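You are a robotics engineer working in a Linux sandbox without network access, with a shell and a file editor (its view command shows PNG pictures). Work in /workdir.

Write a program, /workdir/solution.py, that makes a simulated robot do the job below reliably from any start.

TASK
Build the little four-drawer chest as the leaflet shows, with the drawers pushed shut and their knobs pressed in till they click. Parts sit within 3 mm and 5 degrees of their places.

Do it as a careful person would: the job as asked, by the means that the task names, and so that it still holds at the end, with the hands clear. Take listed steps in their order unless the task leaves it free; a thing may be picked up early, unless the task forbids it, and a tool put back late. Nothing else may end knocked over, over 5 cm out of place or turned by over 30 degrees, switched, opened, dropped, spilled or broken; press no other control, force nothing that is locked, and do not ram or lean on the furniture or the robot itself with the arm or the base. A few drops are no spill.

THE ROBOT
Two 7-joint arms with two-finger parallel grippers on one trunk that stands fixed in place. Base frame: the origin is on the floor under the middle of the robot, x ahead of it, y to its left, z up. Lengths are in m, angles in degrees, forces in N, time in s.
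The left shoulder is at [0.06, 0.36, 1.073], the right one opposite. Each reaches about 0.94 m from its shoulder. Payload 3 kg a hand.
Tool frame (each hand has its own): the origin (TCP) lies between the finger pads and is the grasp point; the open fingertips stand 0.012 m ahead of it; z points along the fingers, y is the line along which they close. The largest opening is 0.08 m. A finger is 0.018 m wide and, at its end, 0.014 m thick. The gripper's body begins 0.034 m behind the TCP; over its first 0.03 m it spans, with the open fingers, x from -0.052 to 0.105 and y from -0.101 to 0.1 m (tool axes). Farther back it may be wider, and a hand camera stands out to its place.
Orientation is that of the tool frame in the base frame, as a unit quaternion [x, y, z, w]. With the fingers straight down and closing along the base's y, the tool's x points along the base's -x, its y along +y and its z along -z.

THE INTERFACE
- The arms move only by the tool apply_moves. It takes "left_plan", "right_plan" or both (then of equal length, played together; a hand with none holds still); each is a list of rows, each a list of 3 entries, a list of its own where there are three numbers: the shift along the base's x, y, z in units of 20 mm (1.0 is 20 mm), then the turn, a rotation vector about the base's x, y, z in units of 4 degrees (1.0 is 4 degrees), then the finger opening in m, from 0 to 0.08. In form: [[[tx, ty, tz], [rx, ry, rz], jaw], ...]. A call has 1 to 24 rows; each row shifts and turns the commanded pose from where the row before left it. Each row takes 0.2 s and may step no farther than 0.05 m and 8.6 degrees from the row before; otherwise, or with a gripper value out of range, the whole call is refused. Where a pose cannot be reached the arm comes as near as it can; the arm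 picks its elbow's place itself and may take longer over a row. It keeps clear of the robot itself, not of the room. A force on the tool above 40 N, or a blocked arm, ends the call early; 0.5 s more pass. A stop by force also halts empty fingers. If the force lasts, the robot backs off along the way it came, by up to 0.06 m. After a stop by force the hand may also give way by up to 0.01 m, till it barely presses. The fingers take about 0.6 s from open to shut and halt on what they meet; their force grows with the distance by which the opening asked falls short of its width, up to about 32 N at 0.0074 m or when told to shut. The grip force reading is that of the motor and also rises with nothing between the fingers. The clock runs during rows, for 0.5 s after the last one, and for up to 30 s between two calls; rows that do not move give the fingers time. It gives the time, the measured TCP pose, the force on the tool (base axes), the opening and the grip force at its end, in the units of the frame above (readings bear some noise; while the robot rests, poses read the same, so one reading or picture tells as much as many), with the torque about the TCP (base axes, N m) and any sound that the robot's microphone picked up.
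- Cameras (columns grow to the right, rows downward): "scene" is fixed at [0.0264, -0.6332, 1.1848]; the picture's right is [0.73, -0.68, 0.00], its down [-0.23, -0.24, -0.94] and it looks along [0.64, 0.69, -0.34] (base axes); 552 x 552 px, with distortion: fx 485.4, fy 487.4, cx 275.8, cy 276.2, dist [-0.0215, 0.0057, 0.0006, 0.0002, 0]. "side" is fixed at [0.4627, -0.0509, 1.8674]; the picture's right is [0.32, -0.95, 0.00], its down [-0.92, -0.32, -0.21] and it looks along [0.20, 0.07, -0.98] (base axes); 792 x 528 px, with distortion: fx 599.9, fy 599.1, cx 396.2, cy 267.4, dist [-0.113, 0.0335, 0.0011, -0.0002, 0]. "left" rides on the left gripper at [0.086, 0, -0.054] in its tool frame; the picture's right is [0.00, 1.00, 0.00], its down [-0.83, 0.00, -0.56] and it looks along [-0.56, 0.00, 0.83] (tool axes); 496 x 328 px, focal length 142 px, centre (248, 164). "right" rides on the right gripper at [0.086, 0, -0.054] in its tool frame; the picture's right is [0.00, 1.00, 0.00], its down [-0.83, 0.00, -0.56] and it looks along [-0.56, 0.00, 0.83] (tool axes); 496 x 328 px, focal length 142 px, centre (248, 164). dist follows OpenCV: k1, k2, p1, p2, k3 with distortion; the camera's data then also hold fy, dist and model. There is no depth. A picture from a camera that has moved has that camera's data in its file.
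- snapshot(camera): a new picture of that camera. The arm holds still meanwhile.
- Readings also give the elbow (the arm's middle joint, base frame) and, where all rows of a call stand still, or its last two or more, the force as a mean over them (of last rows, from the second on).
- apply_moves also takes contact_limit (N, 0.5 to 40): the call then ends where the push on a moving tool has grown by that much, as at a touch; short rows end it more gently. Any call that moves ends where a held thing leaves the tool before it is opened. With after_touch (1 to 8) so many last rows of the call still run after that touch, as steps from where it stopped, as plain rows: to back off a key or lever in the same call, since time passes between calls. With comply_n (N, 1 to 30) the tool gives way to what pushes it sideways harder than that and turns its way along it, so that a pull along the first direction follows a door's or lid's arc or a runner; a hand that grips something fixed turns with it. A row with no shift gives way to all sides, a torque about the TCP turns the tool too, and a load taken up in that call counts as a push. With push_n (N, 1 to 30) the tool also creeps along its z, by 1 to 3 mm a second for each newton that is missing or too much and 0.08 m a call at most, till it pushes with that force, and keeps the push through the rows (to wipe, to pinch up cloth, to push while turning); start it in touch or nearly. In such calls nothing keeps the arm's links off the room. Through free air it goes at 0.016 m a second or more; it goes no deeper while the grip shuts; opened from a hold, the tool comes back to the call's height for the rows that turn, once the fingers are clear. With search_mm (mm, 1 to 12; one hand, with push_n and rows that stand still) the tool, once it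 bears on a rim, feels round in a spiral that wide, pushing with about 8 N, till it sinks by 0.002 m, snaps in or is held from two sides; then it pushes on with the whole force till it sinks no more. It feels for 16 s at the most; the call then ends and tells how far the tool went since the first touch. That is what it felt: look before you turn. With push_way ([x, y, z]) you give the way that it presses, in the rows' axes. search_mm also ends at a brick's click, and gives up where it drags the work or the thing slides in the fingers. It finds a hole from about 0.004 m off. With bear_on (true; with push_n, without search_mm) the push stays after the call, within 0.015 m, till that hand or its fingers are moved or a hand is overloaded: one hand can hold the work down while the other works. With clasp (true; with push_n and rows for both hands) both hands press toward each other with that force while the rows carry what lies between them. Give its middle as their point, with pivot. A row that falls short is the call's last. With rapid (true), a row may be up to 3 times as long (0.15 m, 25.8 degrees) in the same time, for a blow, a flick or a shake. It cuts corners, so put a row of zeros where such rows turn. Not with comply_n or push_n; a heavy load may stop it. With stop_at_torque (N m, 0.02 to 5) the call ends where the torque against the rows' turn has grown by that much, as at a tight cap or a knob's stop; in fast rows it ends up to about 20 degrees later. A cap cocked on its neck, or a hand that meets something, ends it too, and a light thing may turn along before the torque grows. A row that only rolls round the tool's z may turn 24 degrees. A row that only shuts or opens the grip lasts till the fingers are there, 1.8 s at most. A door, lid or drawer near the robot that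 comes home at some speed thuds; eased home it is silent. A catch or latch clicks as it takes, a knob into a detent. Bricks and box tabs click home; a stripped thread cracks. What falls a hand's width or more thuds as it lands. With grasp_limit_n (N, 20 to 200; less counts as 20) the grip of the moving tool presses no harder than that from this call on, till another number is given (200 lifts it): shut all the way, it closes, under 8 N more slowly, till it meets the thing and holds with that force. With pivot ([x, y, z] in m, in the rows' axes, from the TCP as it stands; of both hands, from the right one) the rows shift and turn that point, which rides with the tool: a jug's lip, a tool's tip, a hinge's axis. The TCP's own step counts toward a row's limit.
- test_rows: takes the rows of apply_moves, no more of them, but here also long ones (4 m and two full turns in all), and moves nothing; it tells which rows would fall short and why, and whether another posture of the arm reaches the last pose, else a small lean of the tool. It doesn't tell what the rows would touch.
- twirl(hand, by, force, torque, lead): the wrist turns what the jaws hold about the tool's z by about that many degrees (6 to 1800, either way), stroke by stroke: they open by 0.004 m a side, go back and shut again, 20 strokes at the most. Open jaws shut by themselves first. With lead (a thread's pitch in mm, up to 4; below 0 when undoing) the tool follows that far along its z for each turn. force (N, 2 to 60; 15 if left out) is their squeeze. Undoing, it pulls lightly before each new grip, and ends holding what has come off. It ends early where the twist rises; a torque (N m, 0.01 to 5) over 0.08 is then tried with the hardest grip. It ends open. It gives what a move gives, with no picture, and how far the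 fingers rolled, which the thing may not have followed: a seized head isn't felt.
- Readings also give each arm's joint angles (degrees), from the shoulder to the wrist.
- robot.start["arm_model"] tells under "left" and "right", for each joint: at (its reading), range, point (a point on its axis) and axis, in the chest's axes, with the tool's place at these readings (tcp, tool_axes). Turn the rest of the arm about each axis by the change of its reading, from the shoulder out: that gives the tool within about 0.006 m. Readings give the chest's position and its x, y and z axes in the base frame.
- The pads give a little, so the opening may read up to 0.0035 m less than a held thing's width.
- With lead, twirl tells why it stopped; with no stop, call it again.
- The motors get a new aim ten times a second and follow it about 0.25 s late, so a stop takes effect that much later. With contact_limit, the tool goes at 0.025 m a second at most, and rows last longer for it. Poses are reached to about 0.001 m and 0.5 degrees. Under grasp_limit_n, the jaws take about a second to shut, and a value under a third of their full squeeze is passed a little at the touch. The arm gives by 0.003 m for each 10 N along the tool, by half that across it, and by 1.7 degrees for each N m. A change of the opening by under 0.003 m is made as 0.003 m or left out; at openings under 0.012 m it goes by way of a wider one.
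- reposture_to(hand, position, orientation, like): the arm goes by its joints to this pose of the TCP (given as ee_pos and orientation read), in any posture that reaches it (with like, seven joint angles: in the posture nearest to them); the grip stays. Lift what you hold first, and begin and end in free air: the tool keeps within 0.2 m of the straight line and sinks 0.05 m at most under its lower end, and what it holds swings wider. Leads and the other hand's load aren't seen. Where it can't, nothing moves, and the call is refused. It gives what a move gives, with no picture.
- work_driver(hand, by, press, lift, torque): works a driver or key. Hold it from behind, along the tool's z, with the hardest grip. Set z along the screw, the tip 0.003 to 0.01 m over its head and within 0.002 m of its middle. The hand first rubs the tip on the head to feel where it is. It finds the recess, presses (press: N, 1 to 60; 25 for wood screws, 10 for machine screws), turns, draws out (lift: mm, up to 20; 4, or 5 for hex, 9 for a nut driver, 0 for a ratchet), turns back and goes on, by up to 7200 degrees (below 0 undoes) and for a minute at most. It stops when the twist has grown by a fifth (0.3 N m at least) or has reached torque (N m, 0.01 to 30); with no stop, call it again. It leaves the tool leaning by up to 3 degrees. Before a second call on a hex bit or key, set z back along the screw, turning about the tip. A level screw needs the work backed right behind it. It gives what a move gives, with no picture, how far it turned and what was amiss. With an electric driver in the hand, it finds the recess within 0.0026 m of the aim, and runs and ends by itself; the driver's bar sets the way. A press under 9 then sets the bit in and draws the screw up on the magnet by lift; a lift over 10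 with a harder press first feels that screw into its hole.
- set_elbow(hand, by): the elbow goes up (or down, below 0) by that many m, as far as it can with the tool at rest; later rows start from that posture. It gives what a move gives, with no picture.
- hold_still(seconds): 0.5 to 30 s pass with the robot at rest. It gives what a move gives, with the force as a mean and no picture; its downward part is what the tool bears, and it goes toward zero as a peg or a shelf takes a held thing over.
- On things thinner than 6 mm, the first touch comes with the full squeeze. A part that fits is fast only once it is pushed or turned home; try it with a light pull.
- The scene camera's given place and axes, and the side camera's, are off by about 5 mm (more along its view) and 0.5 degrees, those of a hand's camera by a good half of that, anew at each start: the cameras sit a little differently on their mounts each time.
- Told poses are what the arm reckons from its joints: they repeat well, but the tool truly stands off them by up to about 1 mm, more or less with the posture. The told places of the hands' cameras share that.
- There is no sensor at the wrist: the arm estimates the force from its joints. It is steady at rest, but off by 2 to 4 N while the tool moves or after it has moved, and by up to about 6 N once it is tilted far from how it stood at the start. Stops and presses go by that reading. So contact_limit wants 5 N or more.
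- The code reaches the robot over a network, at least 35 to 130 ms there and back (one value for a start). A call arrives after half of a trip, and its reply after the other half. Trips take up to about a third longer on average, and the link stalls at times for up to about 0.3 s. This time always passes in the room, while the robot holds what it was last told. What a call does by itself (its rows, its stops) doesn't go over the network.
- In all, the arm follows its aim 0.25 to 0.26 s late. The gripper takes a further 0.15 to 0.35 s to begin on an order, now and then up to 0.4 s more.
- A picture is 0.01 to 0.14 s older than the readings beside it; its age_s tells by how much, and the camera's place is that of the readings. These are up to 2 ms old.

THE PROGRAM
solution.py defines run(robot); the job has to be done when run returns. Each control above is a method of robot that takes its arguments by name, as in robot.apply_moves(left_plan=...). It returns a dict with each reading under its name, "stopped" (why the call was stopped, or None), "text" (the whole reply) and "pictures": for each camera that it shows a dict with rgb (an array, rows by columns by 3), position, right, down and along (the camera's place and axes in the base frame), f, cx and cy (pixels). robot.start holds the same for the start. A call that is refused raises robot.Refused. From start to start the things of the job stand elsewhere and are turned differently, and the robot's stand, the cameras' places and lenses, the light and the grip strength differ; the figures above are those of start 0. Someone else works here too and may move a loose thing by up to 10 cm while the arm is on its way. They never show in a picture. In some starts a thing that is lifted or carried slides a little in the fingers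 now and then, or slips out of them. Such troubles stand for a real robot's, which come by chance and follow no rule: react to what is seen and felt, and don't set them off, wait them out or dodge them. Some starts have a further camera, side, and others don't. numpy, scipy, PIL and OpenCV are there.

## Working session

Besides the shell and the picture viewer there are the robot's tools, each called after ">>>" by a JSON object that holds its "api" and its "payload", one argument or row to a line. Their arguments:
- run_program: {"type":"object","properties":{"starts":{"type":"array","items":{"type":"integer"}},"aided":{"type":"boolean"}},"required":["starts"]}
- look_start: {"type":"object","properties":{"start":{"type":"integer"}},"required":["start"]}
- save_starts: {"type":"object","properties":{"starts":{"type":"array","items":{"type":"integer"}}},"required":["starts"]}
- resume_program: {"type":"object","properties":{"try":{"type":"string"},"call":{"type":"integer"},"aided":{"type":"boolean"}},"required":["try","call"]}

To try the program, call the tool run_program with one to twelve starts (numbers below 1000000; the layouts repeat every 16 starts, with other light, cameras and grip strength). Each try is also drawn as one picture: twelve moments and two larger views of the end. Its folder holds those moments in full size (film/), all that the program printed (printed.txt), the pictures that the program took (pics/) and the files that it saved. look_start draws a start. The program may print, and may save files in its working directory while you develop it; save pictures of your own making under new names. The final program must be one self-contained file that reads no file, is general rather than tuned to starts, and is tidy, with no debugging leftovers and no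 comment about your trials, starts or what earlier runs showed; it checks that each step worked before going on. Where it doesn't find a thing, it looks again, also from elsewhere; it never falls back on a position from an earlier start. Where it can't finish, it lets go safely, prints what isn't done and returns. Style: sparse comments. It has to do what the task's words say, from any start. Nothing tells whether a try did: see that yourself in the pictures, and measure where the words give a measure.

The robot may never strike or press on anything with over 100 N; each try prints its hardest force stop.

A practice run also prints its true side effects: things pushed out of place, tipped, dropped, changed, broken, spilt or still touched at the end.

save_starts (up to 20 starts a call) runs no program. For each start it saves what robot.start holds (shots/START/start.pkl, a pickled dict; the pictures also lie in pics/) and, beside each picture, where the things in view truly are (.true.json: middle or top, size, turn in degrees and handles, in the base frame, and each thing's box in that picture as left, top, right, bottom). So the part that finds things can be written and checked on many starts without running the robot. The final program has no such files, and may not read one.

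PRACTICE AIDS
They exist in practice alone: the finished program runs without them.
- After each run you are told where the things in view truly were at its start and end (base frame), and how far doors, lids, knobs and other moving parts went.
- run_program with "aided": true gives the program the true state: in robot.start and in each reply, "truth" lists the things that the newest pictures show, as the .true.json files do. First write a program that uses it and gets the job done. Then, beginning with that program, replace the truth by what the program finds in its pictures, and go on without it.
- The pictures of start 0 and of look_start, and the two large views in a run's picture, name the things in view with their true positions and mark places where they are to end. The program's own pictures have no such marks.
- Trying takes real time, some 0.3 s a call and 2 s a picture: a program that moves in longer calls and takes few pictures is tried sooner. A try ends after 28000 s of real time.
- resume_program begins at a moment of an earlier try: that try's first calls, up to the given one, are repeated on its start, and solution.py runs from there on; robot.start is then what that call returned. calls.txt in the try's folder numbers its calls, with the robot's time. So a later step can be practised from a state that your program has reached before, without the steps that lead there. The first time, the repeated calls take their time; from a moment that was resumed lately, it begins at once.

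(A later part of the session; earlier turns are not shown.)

```bash
cd /workdir; ls; ls runs | tail -20; wc -l src/*
```

```text
build.py
collect1.py
devlib.py
dv.py
e1.py
e2.py
e3.py
e4.py
e5.py
e6.py
e7.py
e8.py
ed.py
f1.py
f10.py
f11.py
f2.py
f3.py
f4.py
f5.py
f6.py
f7.py
f8.py
f9.py
fl.py
g1.py
g10.py
g11.py
g12.py
g13.py
g14.py
g15.py
g16.py
g17.py
g18.py
g2.py
g3.py
g4.py
g5.py
g6.py
g7.py
g8.py
g9.py
h1.py
h2.py
lib.py
m1.py
mall.sh
mk.sh
mock.py
mont.py
msweep.py
mv.py
pics
pv.py
q1.py
q10.py
q11.py
q12.py
q13.py
q14.py
q15.py
q16.py
q2.py
q3.py
q4.py
q5.py
q6.py
q7.py
q8.py
q9.py
r1.py
r2.py
r3.py
r4.py
r5.py
r6.py
rlib.py
runs
shots
solution.py
solution_062.py.txt
src
src_030
src_040
src_043
src_044
src_045
src_046
src_047
src_051
src_060
src_061
src_062
start0
t1.py
t10.py
t11.py
t12.py
t13.py
t2.py
t3.py
t4.py
t5.py
t6.py
t7.py
t8.py
t9.py
tab.py
tab2.py
tv.py
u1.py
u10.py
u11.py
u12.py
u13.py
u14.py
u15.py
u2.py
u3.py
u4.py
u5.py
u6.py
u7.py
u8.py
u9.py
v
w1.py
w10.py
w11.py
w12.py
w2.py
w3.py
w4.py
w5.py
w6.py
w7.py
w8.py
w9.py
way.pkl
x0.py
x1.py
x2.py
x3.py
x4.py
xr.py
062_start84
062_start85
062_start86
062_start87
062_start88
062_start89
063_start83
063_start84
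063_start85
063_start87
064_start87
065_start87
066_start87
067_start90
067_start91
067_start92
068_start92
069_start92
070_start92
071_start92
    77 src/a_base.py
   132 src/b_shapes.py
    27 src/c_parts.py
   272 src/d_vision.py
   191 src/d_visionb.py
    52 src/e_kin.py
   198 src/f_arm.py
   273 src/g_world.py
   209 src/h_mover.py
   131 src/i_seer.py
   405 src/j_handler.py
   385 src/k_job.py
  2352 total
```

```bash
cd /workdir; cp -r src src_071; cat src/a_base.py src/b_shapes.py src/c_parts.py src/d_vision.py
```

```text
"""Builds the four-drawer chest. Parts are found by fitting their edges to the hand cameras' pictures."""
import copy
import functools
import itertools
import re
from collections import namedtuple

import cv2
import numpy as np
from scipy import fft, linalg, ndimage
from scipy.spatial import cKDTree
from scipy.spatial.transform import Rotation

MM = 0.001
UP = np.array([0.0, 0.0, 1.0])
HANDS = ("left", "right")


# ---------------------------------------------------------------- frames

def frame(p=(0, 0, 0), R=None):
    T = np.eye(4)
    T[:3, 3] = p
    if R is not None:
        T[:3, :3] = R
    return T


def mm(x, y, z):
    return frame(np.array([x, y, z]) * MM)


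def turn(axis, degrees):
    return frame(R=Rotation.from_euler(axis, degrees, degrees=True).as_matrix())


def inv(T):
    return frame(-T[:3, :3].T @ T[:3, 3], T[:3, :3].T)


def move(T, points):
    return np.asarray(points) @ T[:3, :3].T + T[:3, 3]


def shifted(T, d):
    return frame(d) @ T


def nudged(T, step):
    """T shifted by step[:3] and turned about its own origin by step[3:], in its parent's axes."""
    return frame(T[:3, 3] + step[:3], Rotation.from_rotvec(step[3:]).as_matrix() @ T[:3, :3])


def between(A, B):
    return np.r_[B[:3, 3] - A[:3, 3], Rotation.from_matrix(B[:3, :3] @ A[:3, :3].T).as_rotvec()]


def apart(A, B):
    d = between(A, B)
    return np.linalg.norm(d[:3]), np.degrees(np.linalg.norm(d[3:]))


def yaw_of(T):
    return np.degrees(np.arctan2(T[1, 0], T[0, 0]))


def upright(T):
    return T[2, 2] > 0.997


def flat(x, y, z, yaw):
    return frame((x, y, z)) @ turn("z", yaw)


def unit(v):
    return v / np.maximum(np.linalg.norm(v, axis=-1, keepdims=True), 1e-12)


# ---------------------------------------------------------------- shapes

class Shape:
    """Boxes (x0, x1, y0, y1, z0, z1), rods and hole rims (axis, centre, radius[, half length]), bare lines. In mm."""

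    def __init__(self, boxes=(), rods=(), holes=(), wires=(), step=2.0):
        self.given_rods, self.given_holes = rods, holes
        self.boxes = np.array(boxes, float).reshape(-1, 3, 2) * MM
        self.rods = [(a, np.array(c) * MM, r * MM, h * MM) for a, c, r, h in rods]
        lines = self._box_edges(step * MM)
        for axis, centre, radius, half in self.rods:
            for sign in (-1, 1):
                end = np.eye(3)[axis] * sign
                lines.append(self._ring(axis, centre + end * half, radius, end, 1))
        for axis, centre, radius in holes:
            centre, side = np.array(centre) * MM, np.eye(3)[axis]
            out = -side if self.holds(centre[None] + side * 2e-4)[0] else side
            lines.append(self._ring(axis, centre, radius * MM, out, 0))
        for a, b in np.array(wires) * MM:
            lines.append((np.linspace(a, b, 8), np.tile(unit(b - a), (8, 1)), np.zeros((8, 3))))
        self.points, self.tangents, self.outward = (np.vstack([l[i] for l in lines]) for i in range(3))
        self.line = np.concatenate([np.full(len(l[0]), i) for i, l in enumerate(lines)])
        self.low, self.high = self.points.min(0), self.points.max(0)
        halves = [(c, np.where(np.arange(3) == a, h, r)) for a, c, r, h in self.rods]
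        self.solids = np.vstack([self.boxes] + [np.c_[c - h, c + h][None] for c, h in halves])
        self.middle, self.radius = (self.low + self.high) / 2, np.linalg.norm(self.high - self.low) / 2

    @staticmethod
    def _ring(axis, centre, radius, end, bulge):
        a = np.linspace(0, 2 * np.pi, 24, endpoint=False)[:, None]
        u, v = np.eye(3)[(axis + 1) % 3], np.eye(3)[(axis + 2) % 3]
        radial = np.cos(a) * u + np.sin(a) * v
        return centre + radius * radial, np.cos(a) * v - np.sin(a) * u, end + bulge * radial

    def _box_edges(self, step):
        spans = {}
        for box, axis in itertools.product(self.boxes, range(3)):
            for a, b in itertools.product(box[(axis + 1) % 3], box[(axis + 2) % 3]):
                spans.setdefault((axis, round(a, 6), round(b, 6)), []).extend(box[axis])
        lines = []
        for (axis, a, b), ends in spans.items():
            t, u, v = np.eye(3)[[axis, (axis + 1) % 3, (axis + 2) % 3]]
            count = max(1, int(round((max(ends) - min(ends)) / step)))
            along = min(ends) + (np.arange(count) + 0.503) / count * (max(ends) - min(ends))
            points = along[:, None] * t + a * u + b * v
            corners = np.array([u + v, u - v, v - u, -u - v])
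            filled = np.array([self.holds(points + 5e-5 * c) for c in corners]).T
            keep = filled.sum(1) % 2 == 1
            if keep.any():
                lines.append((points[keep], np.tile(t, (keep.sum(), 1)), -(filled @ corners)[keep]))
        return lines

    def holds(self, points):
        p = points[:, None]
        return ((p > self.boxes[..., 0]) & (p < self.boxes[..., 1])).all(2).any(1)

    def core(self):
        """Some points scattered through the shape's boxes."""
        points = np.random.default_rng(0).uniform(self.low, self.high, (2000, 3))
        return points[self.holds(points)][:150]

    def alike(self, T):
        """The poses in which the shape takes up about the same room as at T."""
        size = self.high - self.low
        return [T @ frame(self.middle, R) @ frame(-self.middle) for R in Rotation.create_group("O").as_matrix()
                if np.abs(np.abs(R @ size) - size).max() < 0.015]

    def near(self, points, margin):
        p = points[((points > self.low - margin) & (points < self.high + margin)).all(1)][:, None]
        return ((p > self.solids[..., 0] - margin) & (p < self.solids[..., 1] + margin)).all(2).any()

    def distance(self, points):
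        """From points to the shape's bounding box."""
        return np.linalg.norm(points - np.clip(points, self.low, self.high), axis=-1)

    def outline(self, eye):
        """Edge samples as seen from eye: the fixed ones and the rods' two sides."""
        parts = [(self.points, self.tangents, self.outward, self.line)]
        for i, (axis, centre, radius, half) in enumerate(self.rods):
            t = np.eye(3)[axis]
            across = (eye - centre) * (1 - t)
            lean = min(radius / np.linalg.norm(across), 1.0)
            along = np.linspace(-half, half, max(3, int(2 * half / MM)))[1:-1, None] * t
            for sign in (-1, 1):
                out = lean * unit(across) + sign * np.sqrt(1 - lean ** 2) * np.cross(t, unit(across))
                parts.append((centre + radius * out + along, np.tile(t, (len(along), 1)),
                              np.tile(out, (len(along), 1)), np.full(len(along), 900 + 2 * i + (sign > 0))))
        return [np.concatenate(column) for column in zip(*parts)]

    def hides(self, eye, points):
        hidden = boxes_hide(self.boxes, eye, points)
        for axis, centre, radius, half in self.rods:
            side = np.arange(3) != axis
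            o, d = eye - centre, points - eye + 1e-12
            a, b = (d[:, side] ** 2).sum(1), d[:, side] @ o[side]
            root = np.sqrt(np.maximum(b * b - a * (o[side] @ o[side] - radius ** 2), 0))
            caps = (np.array([[-half], [half]]) - o[axis]) / d[:, axis]
            near, far = np.maximum((-b - root) / a, caps.min(0)), np.minimum((root - b) / a, caps.max(0))
            hidden |= (near < far) & (near < 1) & (far > 0)
        return hidden


def boxes_hide(boxes, eye, points):
    t = (boxes[None] - eye[:, None]) / (points - eye + 1e-12)[:, None, :, None]
    near, far = np.minimum(t[..., 0], t[..., 1]).max(2), np.maximum(t[..., 0], t[..., 1]).min(2)
    return ((near < far) & (near < 1) & (far > 0)).any(1)


def touch(a, A, b, B, margin=0.0):
    """Whether shape a at pose A comes within margin of shape b at pose B."""
    X = inv(A) @ B
    if a.distance(move(X, b.middle)) > b.radius + 2 * abs(margin):
        return False
    return a.near(move(X, b.points), margin) or b.near(move(inv(X), a.points), margin)


def mirrored(boxes):
    return [(-b[1], -b[0]) + tuple(b[2:]) for b in boxes]


def joined(members, step=2.0):
    """One shape of several, each given with a pose that is square to the axes."""
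    boxes, rods, holes = [], [], []
    for shape, T in members:
        boxes += [np.sort(move(T, box.T), 0).T.ravel().round(6) / MM for box in shape.boxes]
        for kept, given in ((rods, shape.given_rods), (holes, shape.given_holes)):
            kept += [(np.abs(T[:3, axis]).argmax(), move(T, np.array(centre) * MM) / MM, *sizes)
                     for axis, centre, *sizes in given]
    return Shape(boxes, rods, holes, step=step)


# Parts in their own axes: x to the right as seen from the chest's front, y to the back, z up from the foot.
PITCH = 67.3
SLOT_WALLS = [(6.25, PITCH - 6.25, -50.25, 56.25, 14, 22), (PITCH + 6.25, 92, -50.25, 56.25, 14, 22)]
PLINTH = Shape([(-92, 92, -72, 72, 0, 14), (-92, 92, -72, -50.25, 14, 22), (-92, 92, 56.25, 72, 14, 22),
                (-6.25, 6.25, 43.25, 56.25, 14, 22)] + SLOT_WALLS + mirrored(SLOT_WALLS))
SIDE_BOXES = [(-6, 6, -53, 41, 0, 104), (-6, 1, 41, 47.6, 0, 104), (-6, 6, 47.6, 53, 0, 104), (6, 12, -50, 40, 54, 59)]
LEFT_SIDE = Shape(SIDE_BOXES, holes=[(2, (0, -3, 104), 4.25)])
RIGHT_SIDE = Shape(mirrored(SIDE_BOXES), holes=[(2, (0, -3, 104), 4.25)])
MIDDLE = Shape([(-6, 6, -46.5, 46.5, 0, 104), (-12, 12, -43.5, 46.5, 54, 59)])
BACK = Shape([(-65.5, 65.5, -3, 3, 0, 95.5)])
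DOWEL = Shape(rods=[(2, (0, 0, 15), 4, 13.9), (2, (0, 0, 15), 2.9, 15)])
DOWEL_HOLE = Shape(holes=[(2, (0, 0, 14.1), 4.25)], wires=[((x, -35, 14.1), (x, 35, 14.1)) for x in (-6, 6)])
TOP = Shape([(-86, 86, -60, 60, 0, 14)], rods=[(0, (0, 0, 31), 7, 39)],
            holes=[(2, (-PITCH, 0, 14), 4.25), (2, (PITCH, 0, 14), 4.25)])
DRAWER_WALL = [(22.5, 27, -37.5, 46.5, 0, 43.5)]
DRAWER = Shape([(-27, 27, -46.5, -37.5, 0, 43.5), (-22.5, 22.5, 42, 46.5, 0, 40.5), (-22.5, 22.5, -37.5, 42, 0, 4)]
               + DRAWER_WALL + mirrored(DRAWER_WALL), holes=[(1, (0, -46.5, 22), 3)])
KNOB = Shape(rods=[(1, (0, -6.7, 0), 9, 6), (1, (0, 2.3, 0), 5, 3), (1, (0, 9, 0), 3, 3.7)])
KNOB_CORE = np.mgrid[-5:6:2.5, -11:3:2.5, 0:1].reshape(3, -1).T * MM

RAILS = [(x + a, x + b, -123, -44, 9, 21) for x in (-99, -34, 31.5) for a, b in ((-12, -6.5), (6.5, 12))]
RACK = Shape([(-144, 145, -155, 155, 0, 9), (94, 130, 30, 130, 9, 21), (98, 103, -115, -25, 9, 35.5),
              (109.6, 114.6, -115, -25, 9, 35.5)] + RAILS, step=4)
BOARD = Shape([(-138, 138, -123.5, 123.5, 0, 9)], step=4)
BENCH = Shape([(-25, 600, -650, 650, -40, 0)], step=8)
COLUMNS = (-109.5, -36.5, 36.5, 109.5)

# ---------------------------------------------------------------- vision

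MOUNT = frame((0.086, 0, -0.054), np.array([[0, 1, 0], [-0.8269, 0, -0.5624], [-0.5624, 0, 0.8269]]).T)
BODY_ROW = 268
FINGER_LINES = [((10.6, 2, 7.9), (10.6, 13, 7.9)), ((10.6, 8, -3.7), (10.6, 8, 5.9)),
                ((10.6, 13.1, -3.7), (10.6, 13.4, 5.9)), ((10.8, 16.6, -9.7), (11.7, 23.5, -22.2)),
                ((7.6, 8, -5.7), (-5.4, 8, -5.7)), ((-8.4, 3, -5.7), (-8.4, 8, -5.7))]


class Thing:
    """A part and its pose: in the base frame, or in the tool frame of the hand that holds it."""

    def __init__(self, name, shape, pose=None, hand=None):
        self.name, self.shape, self.pose, self.hand = name, shape, pose, hand
        self.match, self.count = 0.0, 0


class Eye:
    """A hand's camera; its mount is refined from what it sees."""

    def __init__(self, hand):
        self.hand, self.pose = hand, MOUNT.copy()


class View:
    def __init__(self, picture, eye, jaw, other_tool=None):
        self.eye, self.jaw = eye, jaw
        self.rgb = np.asarray(picture["rgb"], np.float32)
        self.rgb = self.rgb * (100 / max(self.rgb[:BODY_ROW].mean(), 20)) ** 0.5
        axes = np.array([picture[k] for k in ("right", "down", "along")]).T
        self.tool = frame(picture["position"], Rotation.from_matrix(axes).as_matrix()) @ inv(MOUNT)
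        self.tools = {hand: self.tool if hand == eye.hand else other_tool for hand in HANDS}
        self.f, self.centre = picture["f"], np.array([picture["cx"], picture["cy"]]) - 0.5
        j = jaw / 2 / MM
        finger = [(-10.5, 10.5, j, j + 16, -12, 13), (-12, 12, j + 2, j + 29, -60, -9)]
        self.fingers = np.array(finger + [(a, b, -d, -c, e, f) for a, b, c, d, e, f in finger]).reshape(-1, 3, 2) * MM

    @property
    def camera(self):
        return self.tool @ self.eye.pose

    def edge_map(self):
        return cv2.GaussianBlur(edge_map(self.rgb), (0, 0), 0.7)

    def brass(self):
        return brassiness(self.rgb)[..., 0]

    def parent(self, thing):
        return self.tools[thing.hand] if thing.hand else np.eye(4)

    def placed(self, thing):
        return self.parent(thing) @ thing.pose

    def project(self, points):
        c = move(inv(self.camera), points)
        return c[..., :2] / np.maximum(c[..., 2:], 1e-3) * self.f + self.centre

    def onto_level(self, pixels, z):
        pixels = np.atleast_2d(pixels)
        rays = np.c_[(pixels - self.centre) / self.f, np.ones(len(pixels))] @ self.camera[:3, :3].T
        origin = self.camera[:3, 3]
        return origin + rays * (z - origin[2]) / np.minimum(rays[:, 2:], -1e-3)

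    def sees(self, points, things=(), border=4):
        u, v = self.project(points).T
        seen = (u > border) & (u < self.rgb.shape[1] - 1 - border) & (v > border) & (v < BODY_ROW)
        origin = self.camera[:3, 3]
        seen[seen] = ~boxes_hide(self.fingers, self.eye.pose[:3, 3], move(inv(self.tool), points[seen]))
        for thing in things:
            if thing.pose is None or not seen.any():
                continue
            back = inv(self.placed(thing))
            eye, local = move(back, origin), move(back, points[seen])
            bounds = np.c_[thing.shape.low, thing.shape.high][None]
            hidden = boxes_hide(bounds, eye, local)
            if hidden.any():
                hidden[hidden] = thing.shape.hides(eye, local[hidden])
                seen[seen] = ~hidden
        return seen

    def sample(self, pixels, image=None):
        pixels = pixels.astype(np.float32)
        return cv2.remap(self.rgb if image is None else image, pixels[..., 0], pixels[..., 1], cv2.INTER_CUBIC,
                         borderMode=cv2.BORDER_REPLICATE)

    def edges(self, thing, scene=(), crowd=2.0):
        """The visible edge samples of a thing: own points, pixels, pixel normals, line numbers and axes (3: none)."""
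        T = self.placed(thing)
        points, tangents, outward, line = thing.shape.outline(move(inv(T), self.camera[:3, 3]))
        keep = self.sees(move(T, points + 1e-4 * outward), [thing] + [s for s in scene if s is not thing])
        points, tangents, line = points[keep], tangents[keep], line[keep]
        pixels = self.project(move(T, points))
        step = self.project(move(T, points + MM * tangents)) - pixels
        normals = unit(step)[:, ::-1] * [1, -1]
        keep = np.linalg.norm(step, axis=1) > 0.1
        if crowd and len(pixels) > 1:
            i, j = cKDTree(pixels).query_pairs(crowd + 1.5, output_type="ndarray").T
            gap = np.abs(((pixels[i] - pixels[j]) * normals[i]).sum(1))
            clash = (line[i] != line[j]) & (gap < crowd) & (np.abs((normals[i] * normals[j]).sum(1)) > 0.9)
            keep[i[clash]] = keep[j[clash]] = False
        way = np.where(np.abs(tangents).max(1) > 0.999, np.abs(tangents).argmax(1), 3)
        return points[keep], pixels[keep], normals[keep], line[keep], way[keep]

    def find_edges(self, pixels, normals, line, reach):
        """For each sample, the offset along its normal to the likeliest picture edge, and that edge's strength."""
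        offsets = np.arange(-np.ceil(reach) - 1.5, np.ceil(reach) + 1.6, 0.5)
        grid = pixels[:, None] + offsets[None, :, None] * normals[:, None]
        along = normals[:, None, ::-1] * [1, -1]
        profile = sum(self.sample(grid + s * along) for s in (-1, 0, 1)) / 3
        slope = (profile[:, 2:] - profile[:, :-2]) / (0.5 + profile.mean((1, 2), keepdims=True) / 200)
        total, count = slope.copy(), np.ones(len(slope))
        for k in (1, 2):
            same = (line[k:] == line[:-k]) & (np.linalg.norm(pixels[k:] - pixels[:-k], axis=1) < 7)
            for here, there in ((slice(k, None), slice(None, -k)), (slice(None, -k), slice(k, None))):
                total[here] += slope[there] * same[:, None, None]
                count[here] += same
        size = np.linalg.norm(total, axis=2) / count[:, None]
        before, peak, after = size[:, :-2], size[:, 1:-1], size[:, 2:]
        offsets = offsets[2:-2]
        merit = np.where((peak > before) & (peak >= after), peak ** 0.7 * np.exp(-(offsets / reach) ** 2), 0)
        rows, best = np.arange(len(size)), merit.argmax(1)
        a, b, c = before[rows, best], peak[rows, best], after[rows, best]
        offset = offsets[best] + np.clip(0.25 * (c - a) / np.maximum(2 * b - a - c, 1e-6), -0.25, 0.25)
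        return offset, np.where(merit[rows, best] > 0, b, 0)


def edge_map(image):
    """Edges as vectors: their length is the strength, up to 1, their angle twice that of the gradient."""
    soft = cv2.GaussianBlur(image, (0, 0), 0.6)
    gx, gy = (cv2.Sobel(soft, -1, dx, 1 - dx, scale=1 / 8) for dx in (1, 0))
    size = np.sqrt((gx * gx + gy * gy).sum(2)) + 1e-6
    scale = size * (size + 7 + soft.mean(2) / 14)
    return np.dstack([(gx * gx - gy * gy).sum(2), 2 * (gx * gy).sum(2)]) / scale[..., None]


def doubled(normals):
    return np.c_[normals[:, 0] ** 2 - normals[:, 1] ** 2, 2 * normals[:, 0] * normals[:, 1]]


def sigmas(x, y, z, rx, ry, rz, axes=np.eye(3)):
    """How unsure a pose is, in mm and degrees along and about the axes; as a matrix that makes steps of unit noise."""
    return linalg.block_diag(axes, axes) * np.maximum(np.r_[np.array([x, y, z]) * MM, np.radians([rx, ry, rz])], 1e-6)


def hinged(spread, T):
    """The spread of a pose T that turns about its parent's origin instead of its own."""
    return np.vstack([spread[:3] + np.cross(spread[3:].T, T[:3, 3]).T, spread[3:]])


ON_BENCH = sigmas(20, 20, 0, 0, 0, 10)


def fit(views, free, scene=(), reaches=(3, 2, 1.2)):
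    """Refines the poses of the things and eyes in free ({item: sigmas of its first guess}) from the views' edges."""
    items = list(free)
    things = [t for t in items if isinstance(t, Thing)]
    scene = list(dict.fromkeys(things + list(scene)))
    first = [item.pose.copy() for item in items]
    prior = linalg.block_diag(*(np.linalg.inv(free[item]).T @ np.linalg.inv(free[item]) for item in items))
    for reach in reaches:
        found = []
        for view, thing in itertools.product(views, things):
            points, pixels, normals, line, way = view.edges(thing, scene)
            if len(points):
                offset, strength = view.find_edges(pixels, normals, line, reach)
                spacing = np.linalg.norm(np.gradient(pixels, axis=0), axis=1) if len(pixels) > 1 else 1
                weight = np.clip((strength - 3) / 15, 0, 1) * np.clip(spacing / 3, 0.1, 1)
                weight /= 1 + 0.13 * np.bincount(line, weight)[line]  # the samples of a line share part of their error
                target, worth = pixels + offset[:, None] * normals, np.bincount(line)[line] ** -0.5
                found.append((view, thing, points, target, normals, weight, strength, way, worth))
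        for scale in (reach * 0.6, reach * 0.4, reach * 0.3):
            H = prior.copy()
            g = prior @ np.concatenate([between(T, item.pose) for T, item in zip(first, items)])
            for view, thing, points, target, normals, weight, *_ in found:
                error, blocks = edge_errors(view, thing, points, target, normals)
                J = np.hstack([blocks.get(item, np.zeros((len(error), 6))) for item in items])
                w = weight / (1 + (error / scale) ** 2) ** 2 / 0.7 ** 2
                H += J.T @ (J * w[:, None])
                g += J.T @ (w * error)
            for item, step in zip(items, np.linalg.solve(H, -g).reshape(-1, 6)):
                item.pose = nudged(item.pose, step)
    for thing in things:
        grade(thing, [f for f in found if f[1] is thing])


def grade(thing, found):
    """Sets a thing's match: the share of its edges that show, with most weight on the way they show least in."""
    thing.match, thing.count = 0.0, sum(len(f[2]) for f in found)
    if found:
        hits = np.concatenate([(np.abs(edge_errors(*f[:5])[0]) < 0.7) & (f[6] > 6) for f in found])
        ways, worth = (np.concatenate([f[i] for f in found]) for i in (7, 8))
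        shown, whole = np.bincount(ways, hits * worth), np.bincount(ways, worth)
        telling = whole > 0.08 * whole.sum()
        thing.match = float(2 * shown.sum() / whole.sum() + (shown[telling] / whole[telling]).min()) / 3
        if thing.shape is KNOB and not thing.hand:  # its colour tells more than its edges
            core = move(thing.pose, KNOB_CORE)[None]
            brass = np.mean([view.sample(view.project(core), view.brass) for view, *_ in found])
            thing.match = thing.match / 2 + 2 * brass


def edge_errors(view, thing, points, target, normals):
    T, camera = view.placed(thing), view.camera
    world = move(T, points)
    c = move(inv(camera), world)
    ray = c[:, :2] / c[:, 2:]
    error = ((ray * view.f + view.centre - target) * normals).sum(1)
    slope = (np.c_[normals, -(normals * ray).sum(1)] * view.f / c[:, 2:]) @ camera[:3, :3].T
    R, Q = view.parent(thing)[:3, :3], view.tool[:3, :3]
    return error, {thing: np.c_[slope @ R, np.cross(world - T[:3, 3], slope) @ R],
                   view.eye: -np.c_[slope @ Q, np.cross(world - camera[:3, 3], slope) @ Q]}


def guesses(views, thing, spread, scene=(), count=3, tries=3000):
    """The few distinct poses within spread of the thing's own whose edges fall best on those of the views."""
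    steps = np.random.default_rng(0).uniform(-1, 1, (tries, 6)) @ spread.T
    steps[0] = 0
    turns, score = Rotation.from_rotvec(steps[:, 3:]).as_matrix() @ thing.pose[:3, :3], np.zeros(tries)
    for view in views:
        points, _, normals, line, _ = view.edges(thing, scene, crowd=0)
        if len(points):
            worth = np.cumsum(np.bincount(line)[line] ** -0.5)
            some = np.searchsorted(worth, np.linspace(0, worth[-1], 150))
            placed = points[some] @ turns.transpose(0, 2, 1) + (thing.pose[:3, 3] + steps[:, :3])[:, None]
            found = view.sample(view.project(move(view.parent(thing), placed)), view.edge_map)
            score += (found * doubled(normals[some])).sum((1, 2)) * worth[-1]
    size, best = thing.shape.radius, []
    while len(best) < count and score.max() > -np.inf:
        best.append(steps[score.argmax()])
        score[np.linalg.norm((steps - best[-1]) * [1, 1, 1, size, size, size], axis=1) < 3 * MM] = -np.inf
    return [nudged(thing.pose, step) for step in best]


def best_fit(views, thing, poses, spread, scene=()):
    """Fits the thing from each of the poses and keeps the outcome that matches best."""
    outcomes = []
    for thing.pose in poses:
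        fit(views, {thing: spread}, scene)
        outcomes.append((thing.match, thing.count, thing.pose))
    thing.match, thing.count, thing.pose = max(outcomes, key=lambda o: o[0] * o[1] / (o[1] + 10))
    return thing.match


def locate(views, thing, spread, scene=(), count=3):
    return best_fit(views, thing, guesses(views, thing, spread, scene, count), spread / 2, scene)


def refine(views, thing, near, spreads, scene):
    """Fits the thing where it is thought to be; a pose within one of the spreads has to match clearly better."""
    before = thing.pose
    outcomes = [(best_fit(views, thing, [before], near, scene), 0, thing.pose)]
    for spread in spreads:
        if max(match for match, *_ in outcomes) < 0.85:
            thing.pose = before
            starts = guesses(views, thing, spread, scene)
            outcomes.append((best_fit(views, thing, starts, near, scene), 0.05 + 0.05 * len(outcomes), thing.pose))
    thing.match, _, thing.pose = max(outcomes, key=lambda o: o[0] - o[1])
    return thing.match


def calibrate_on_fingers(eye, views):
    """Sets the camera's place on its hand from where the open fingers show in its pictures."""
    bare = [copy.copy(view) for view in views if view.eye is eye]
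    for view in bare:
        view.fingers = view.fingers[:0]
    wires = [np.add(line, (0, bare[0].jaw / 2 / MM, 0)) * (1, side, 1) for line in FINGER_LINES for side in (-1, 1)]
    fingers, eye.pose = Thing("fingers", Shape(wires=wires), np.eye(4), eye.hand), MOUNT
    starts = guesses(bare, fingers, sigmas(10, 10, 10, 0, 0, 0), tries=12000)
    if best_fit(bare, fingers, starts, sigmas(3, 3, 3, 0, 0, 0)) > 0.4:
        eye.pose = inv(fingers.pose) @ MOUNT
```

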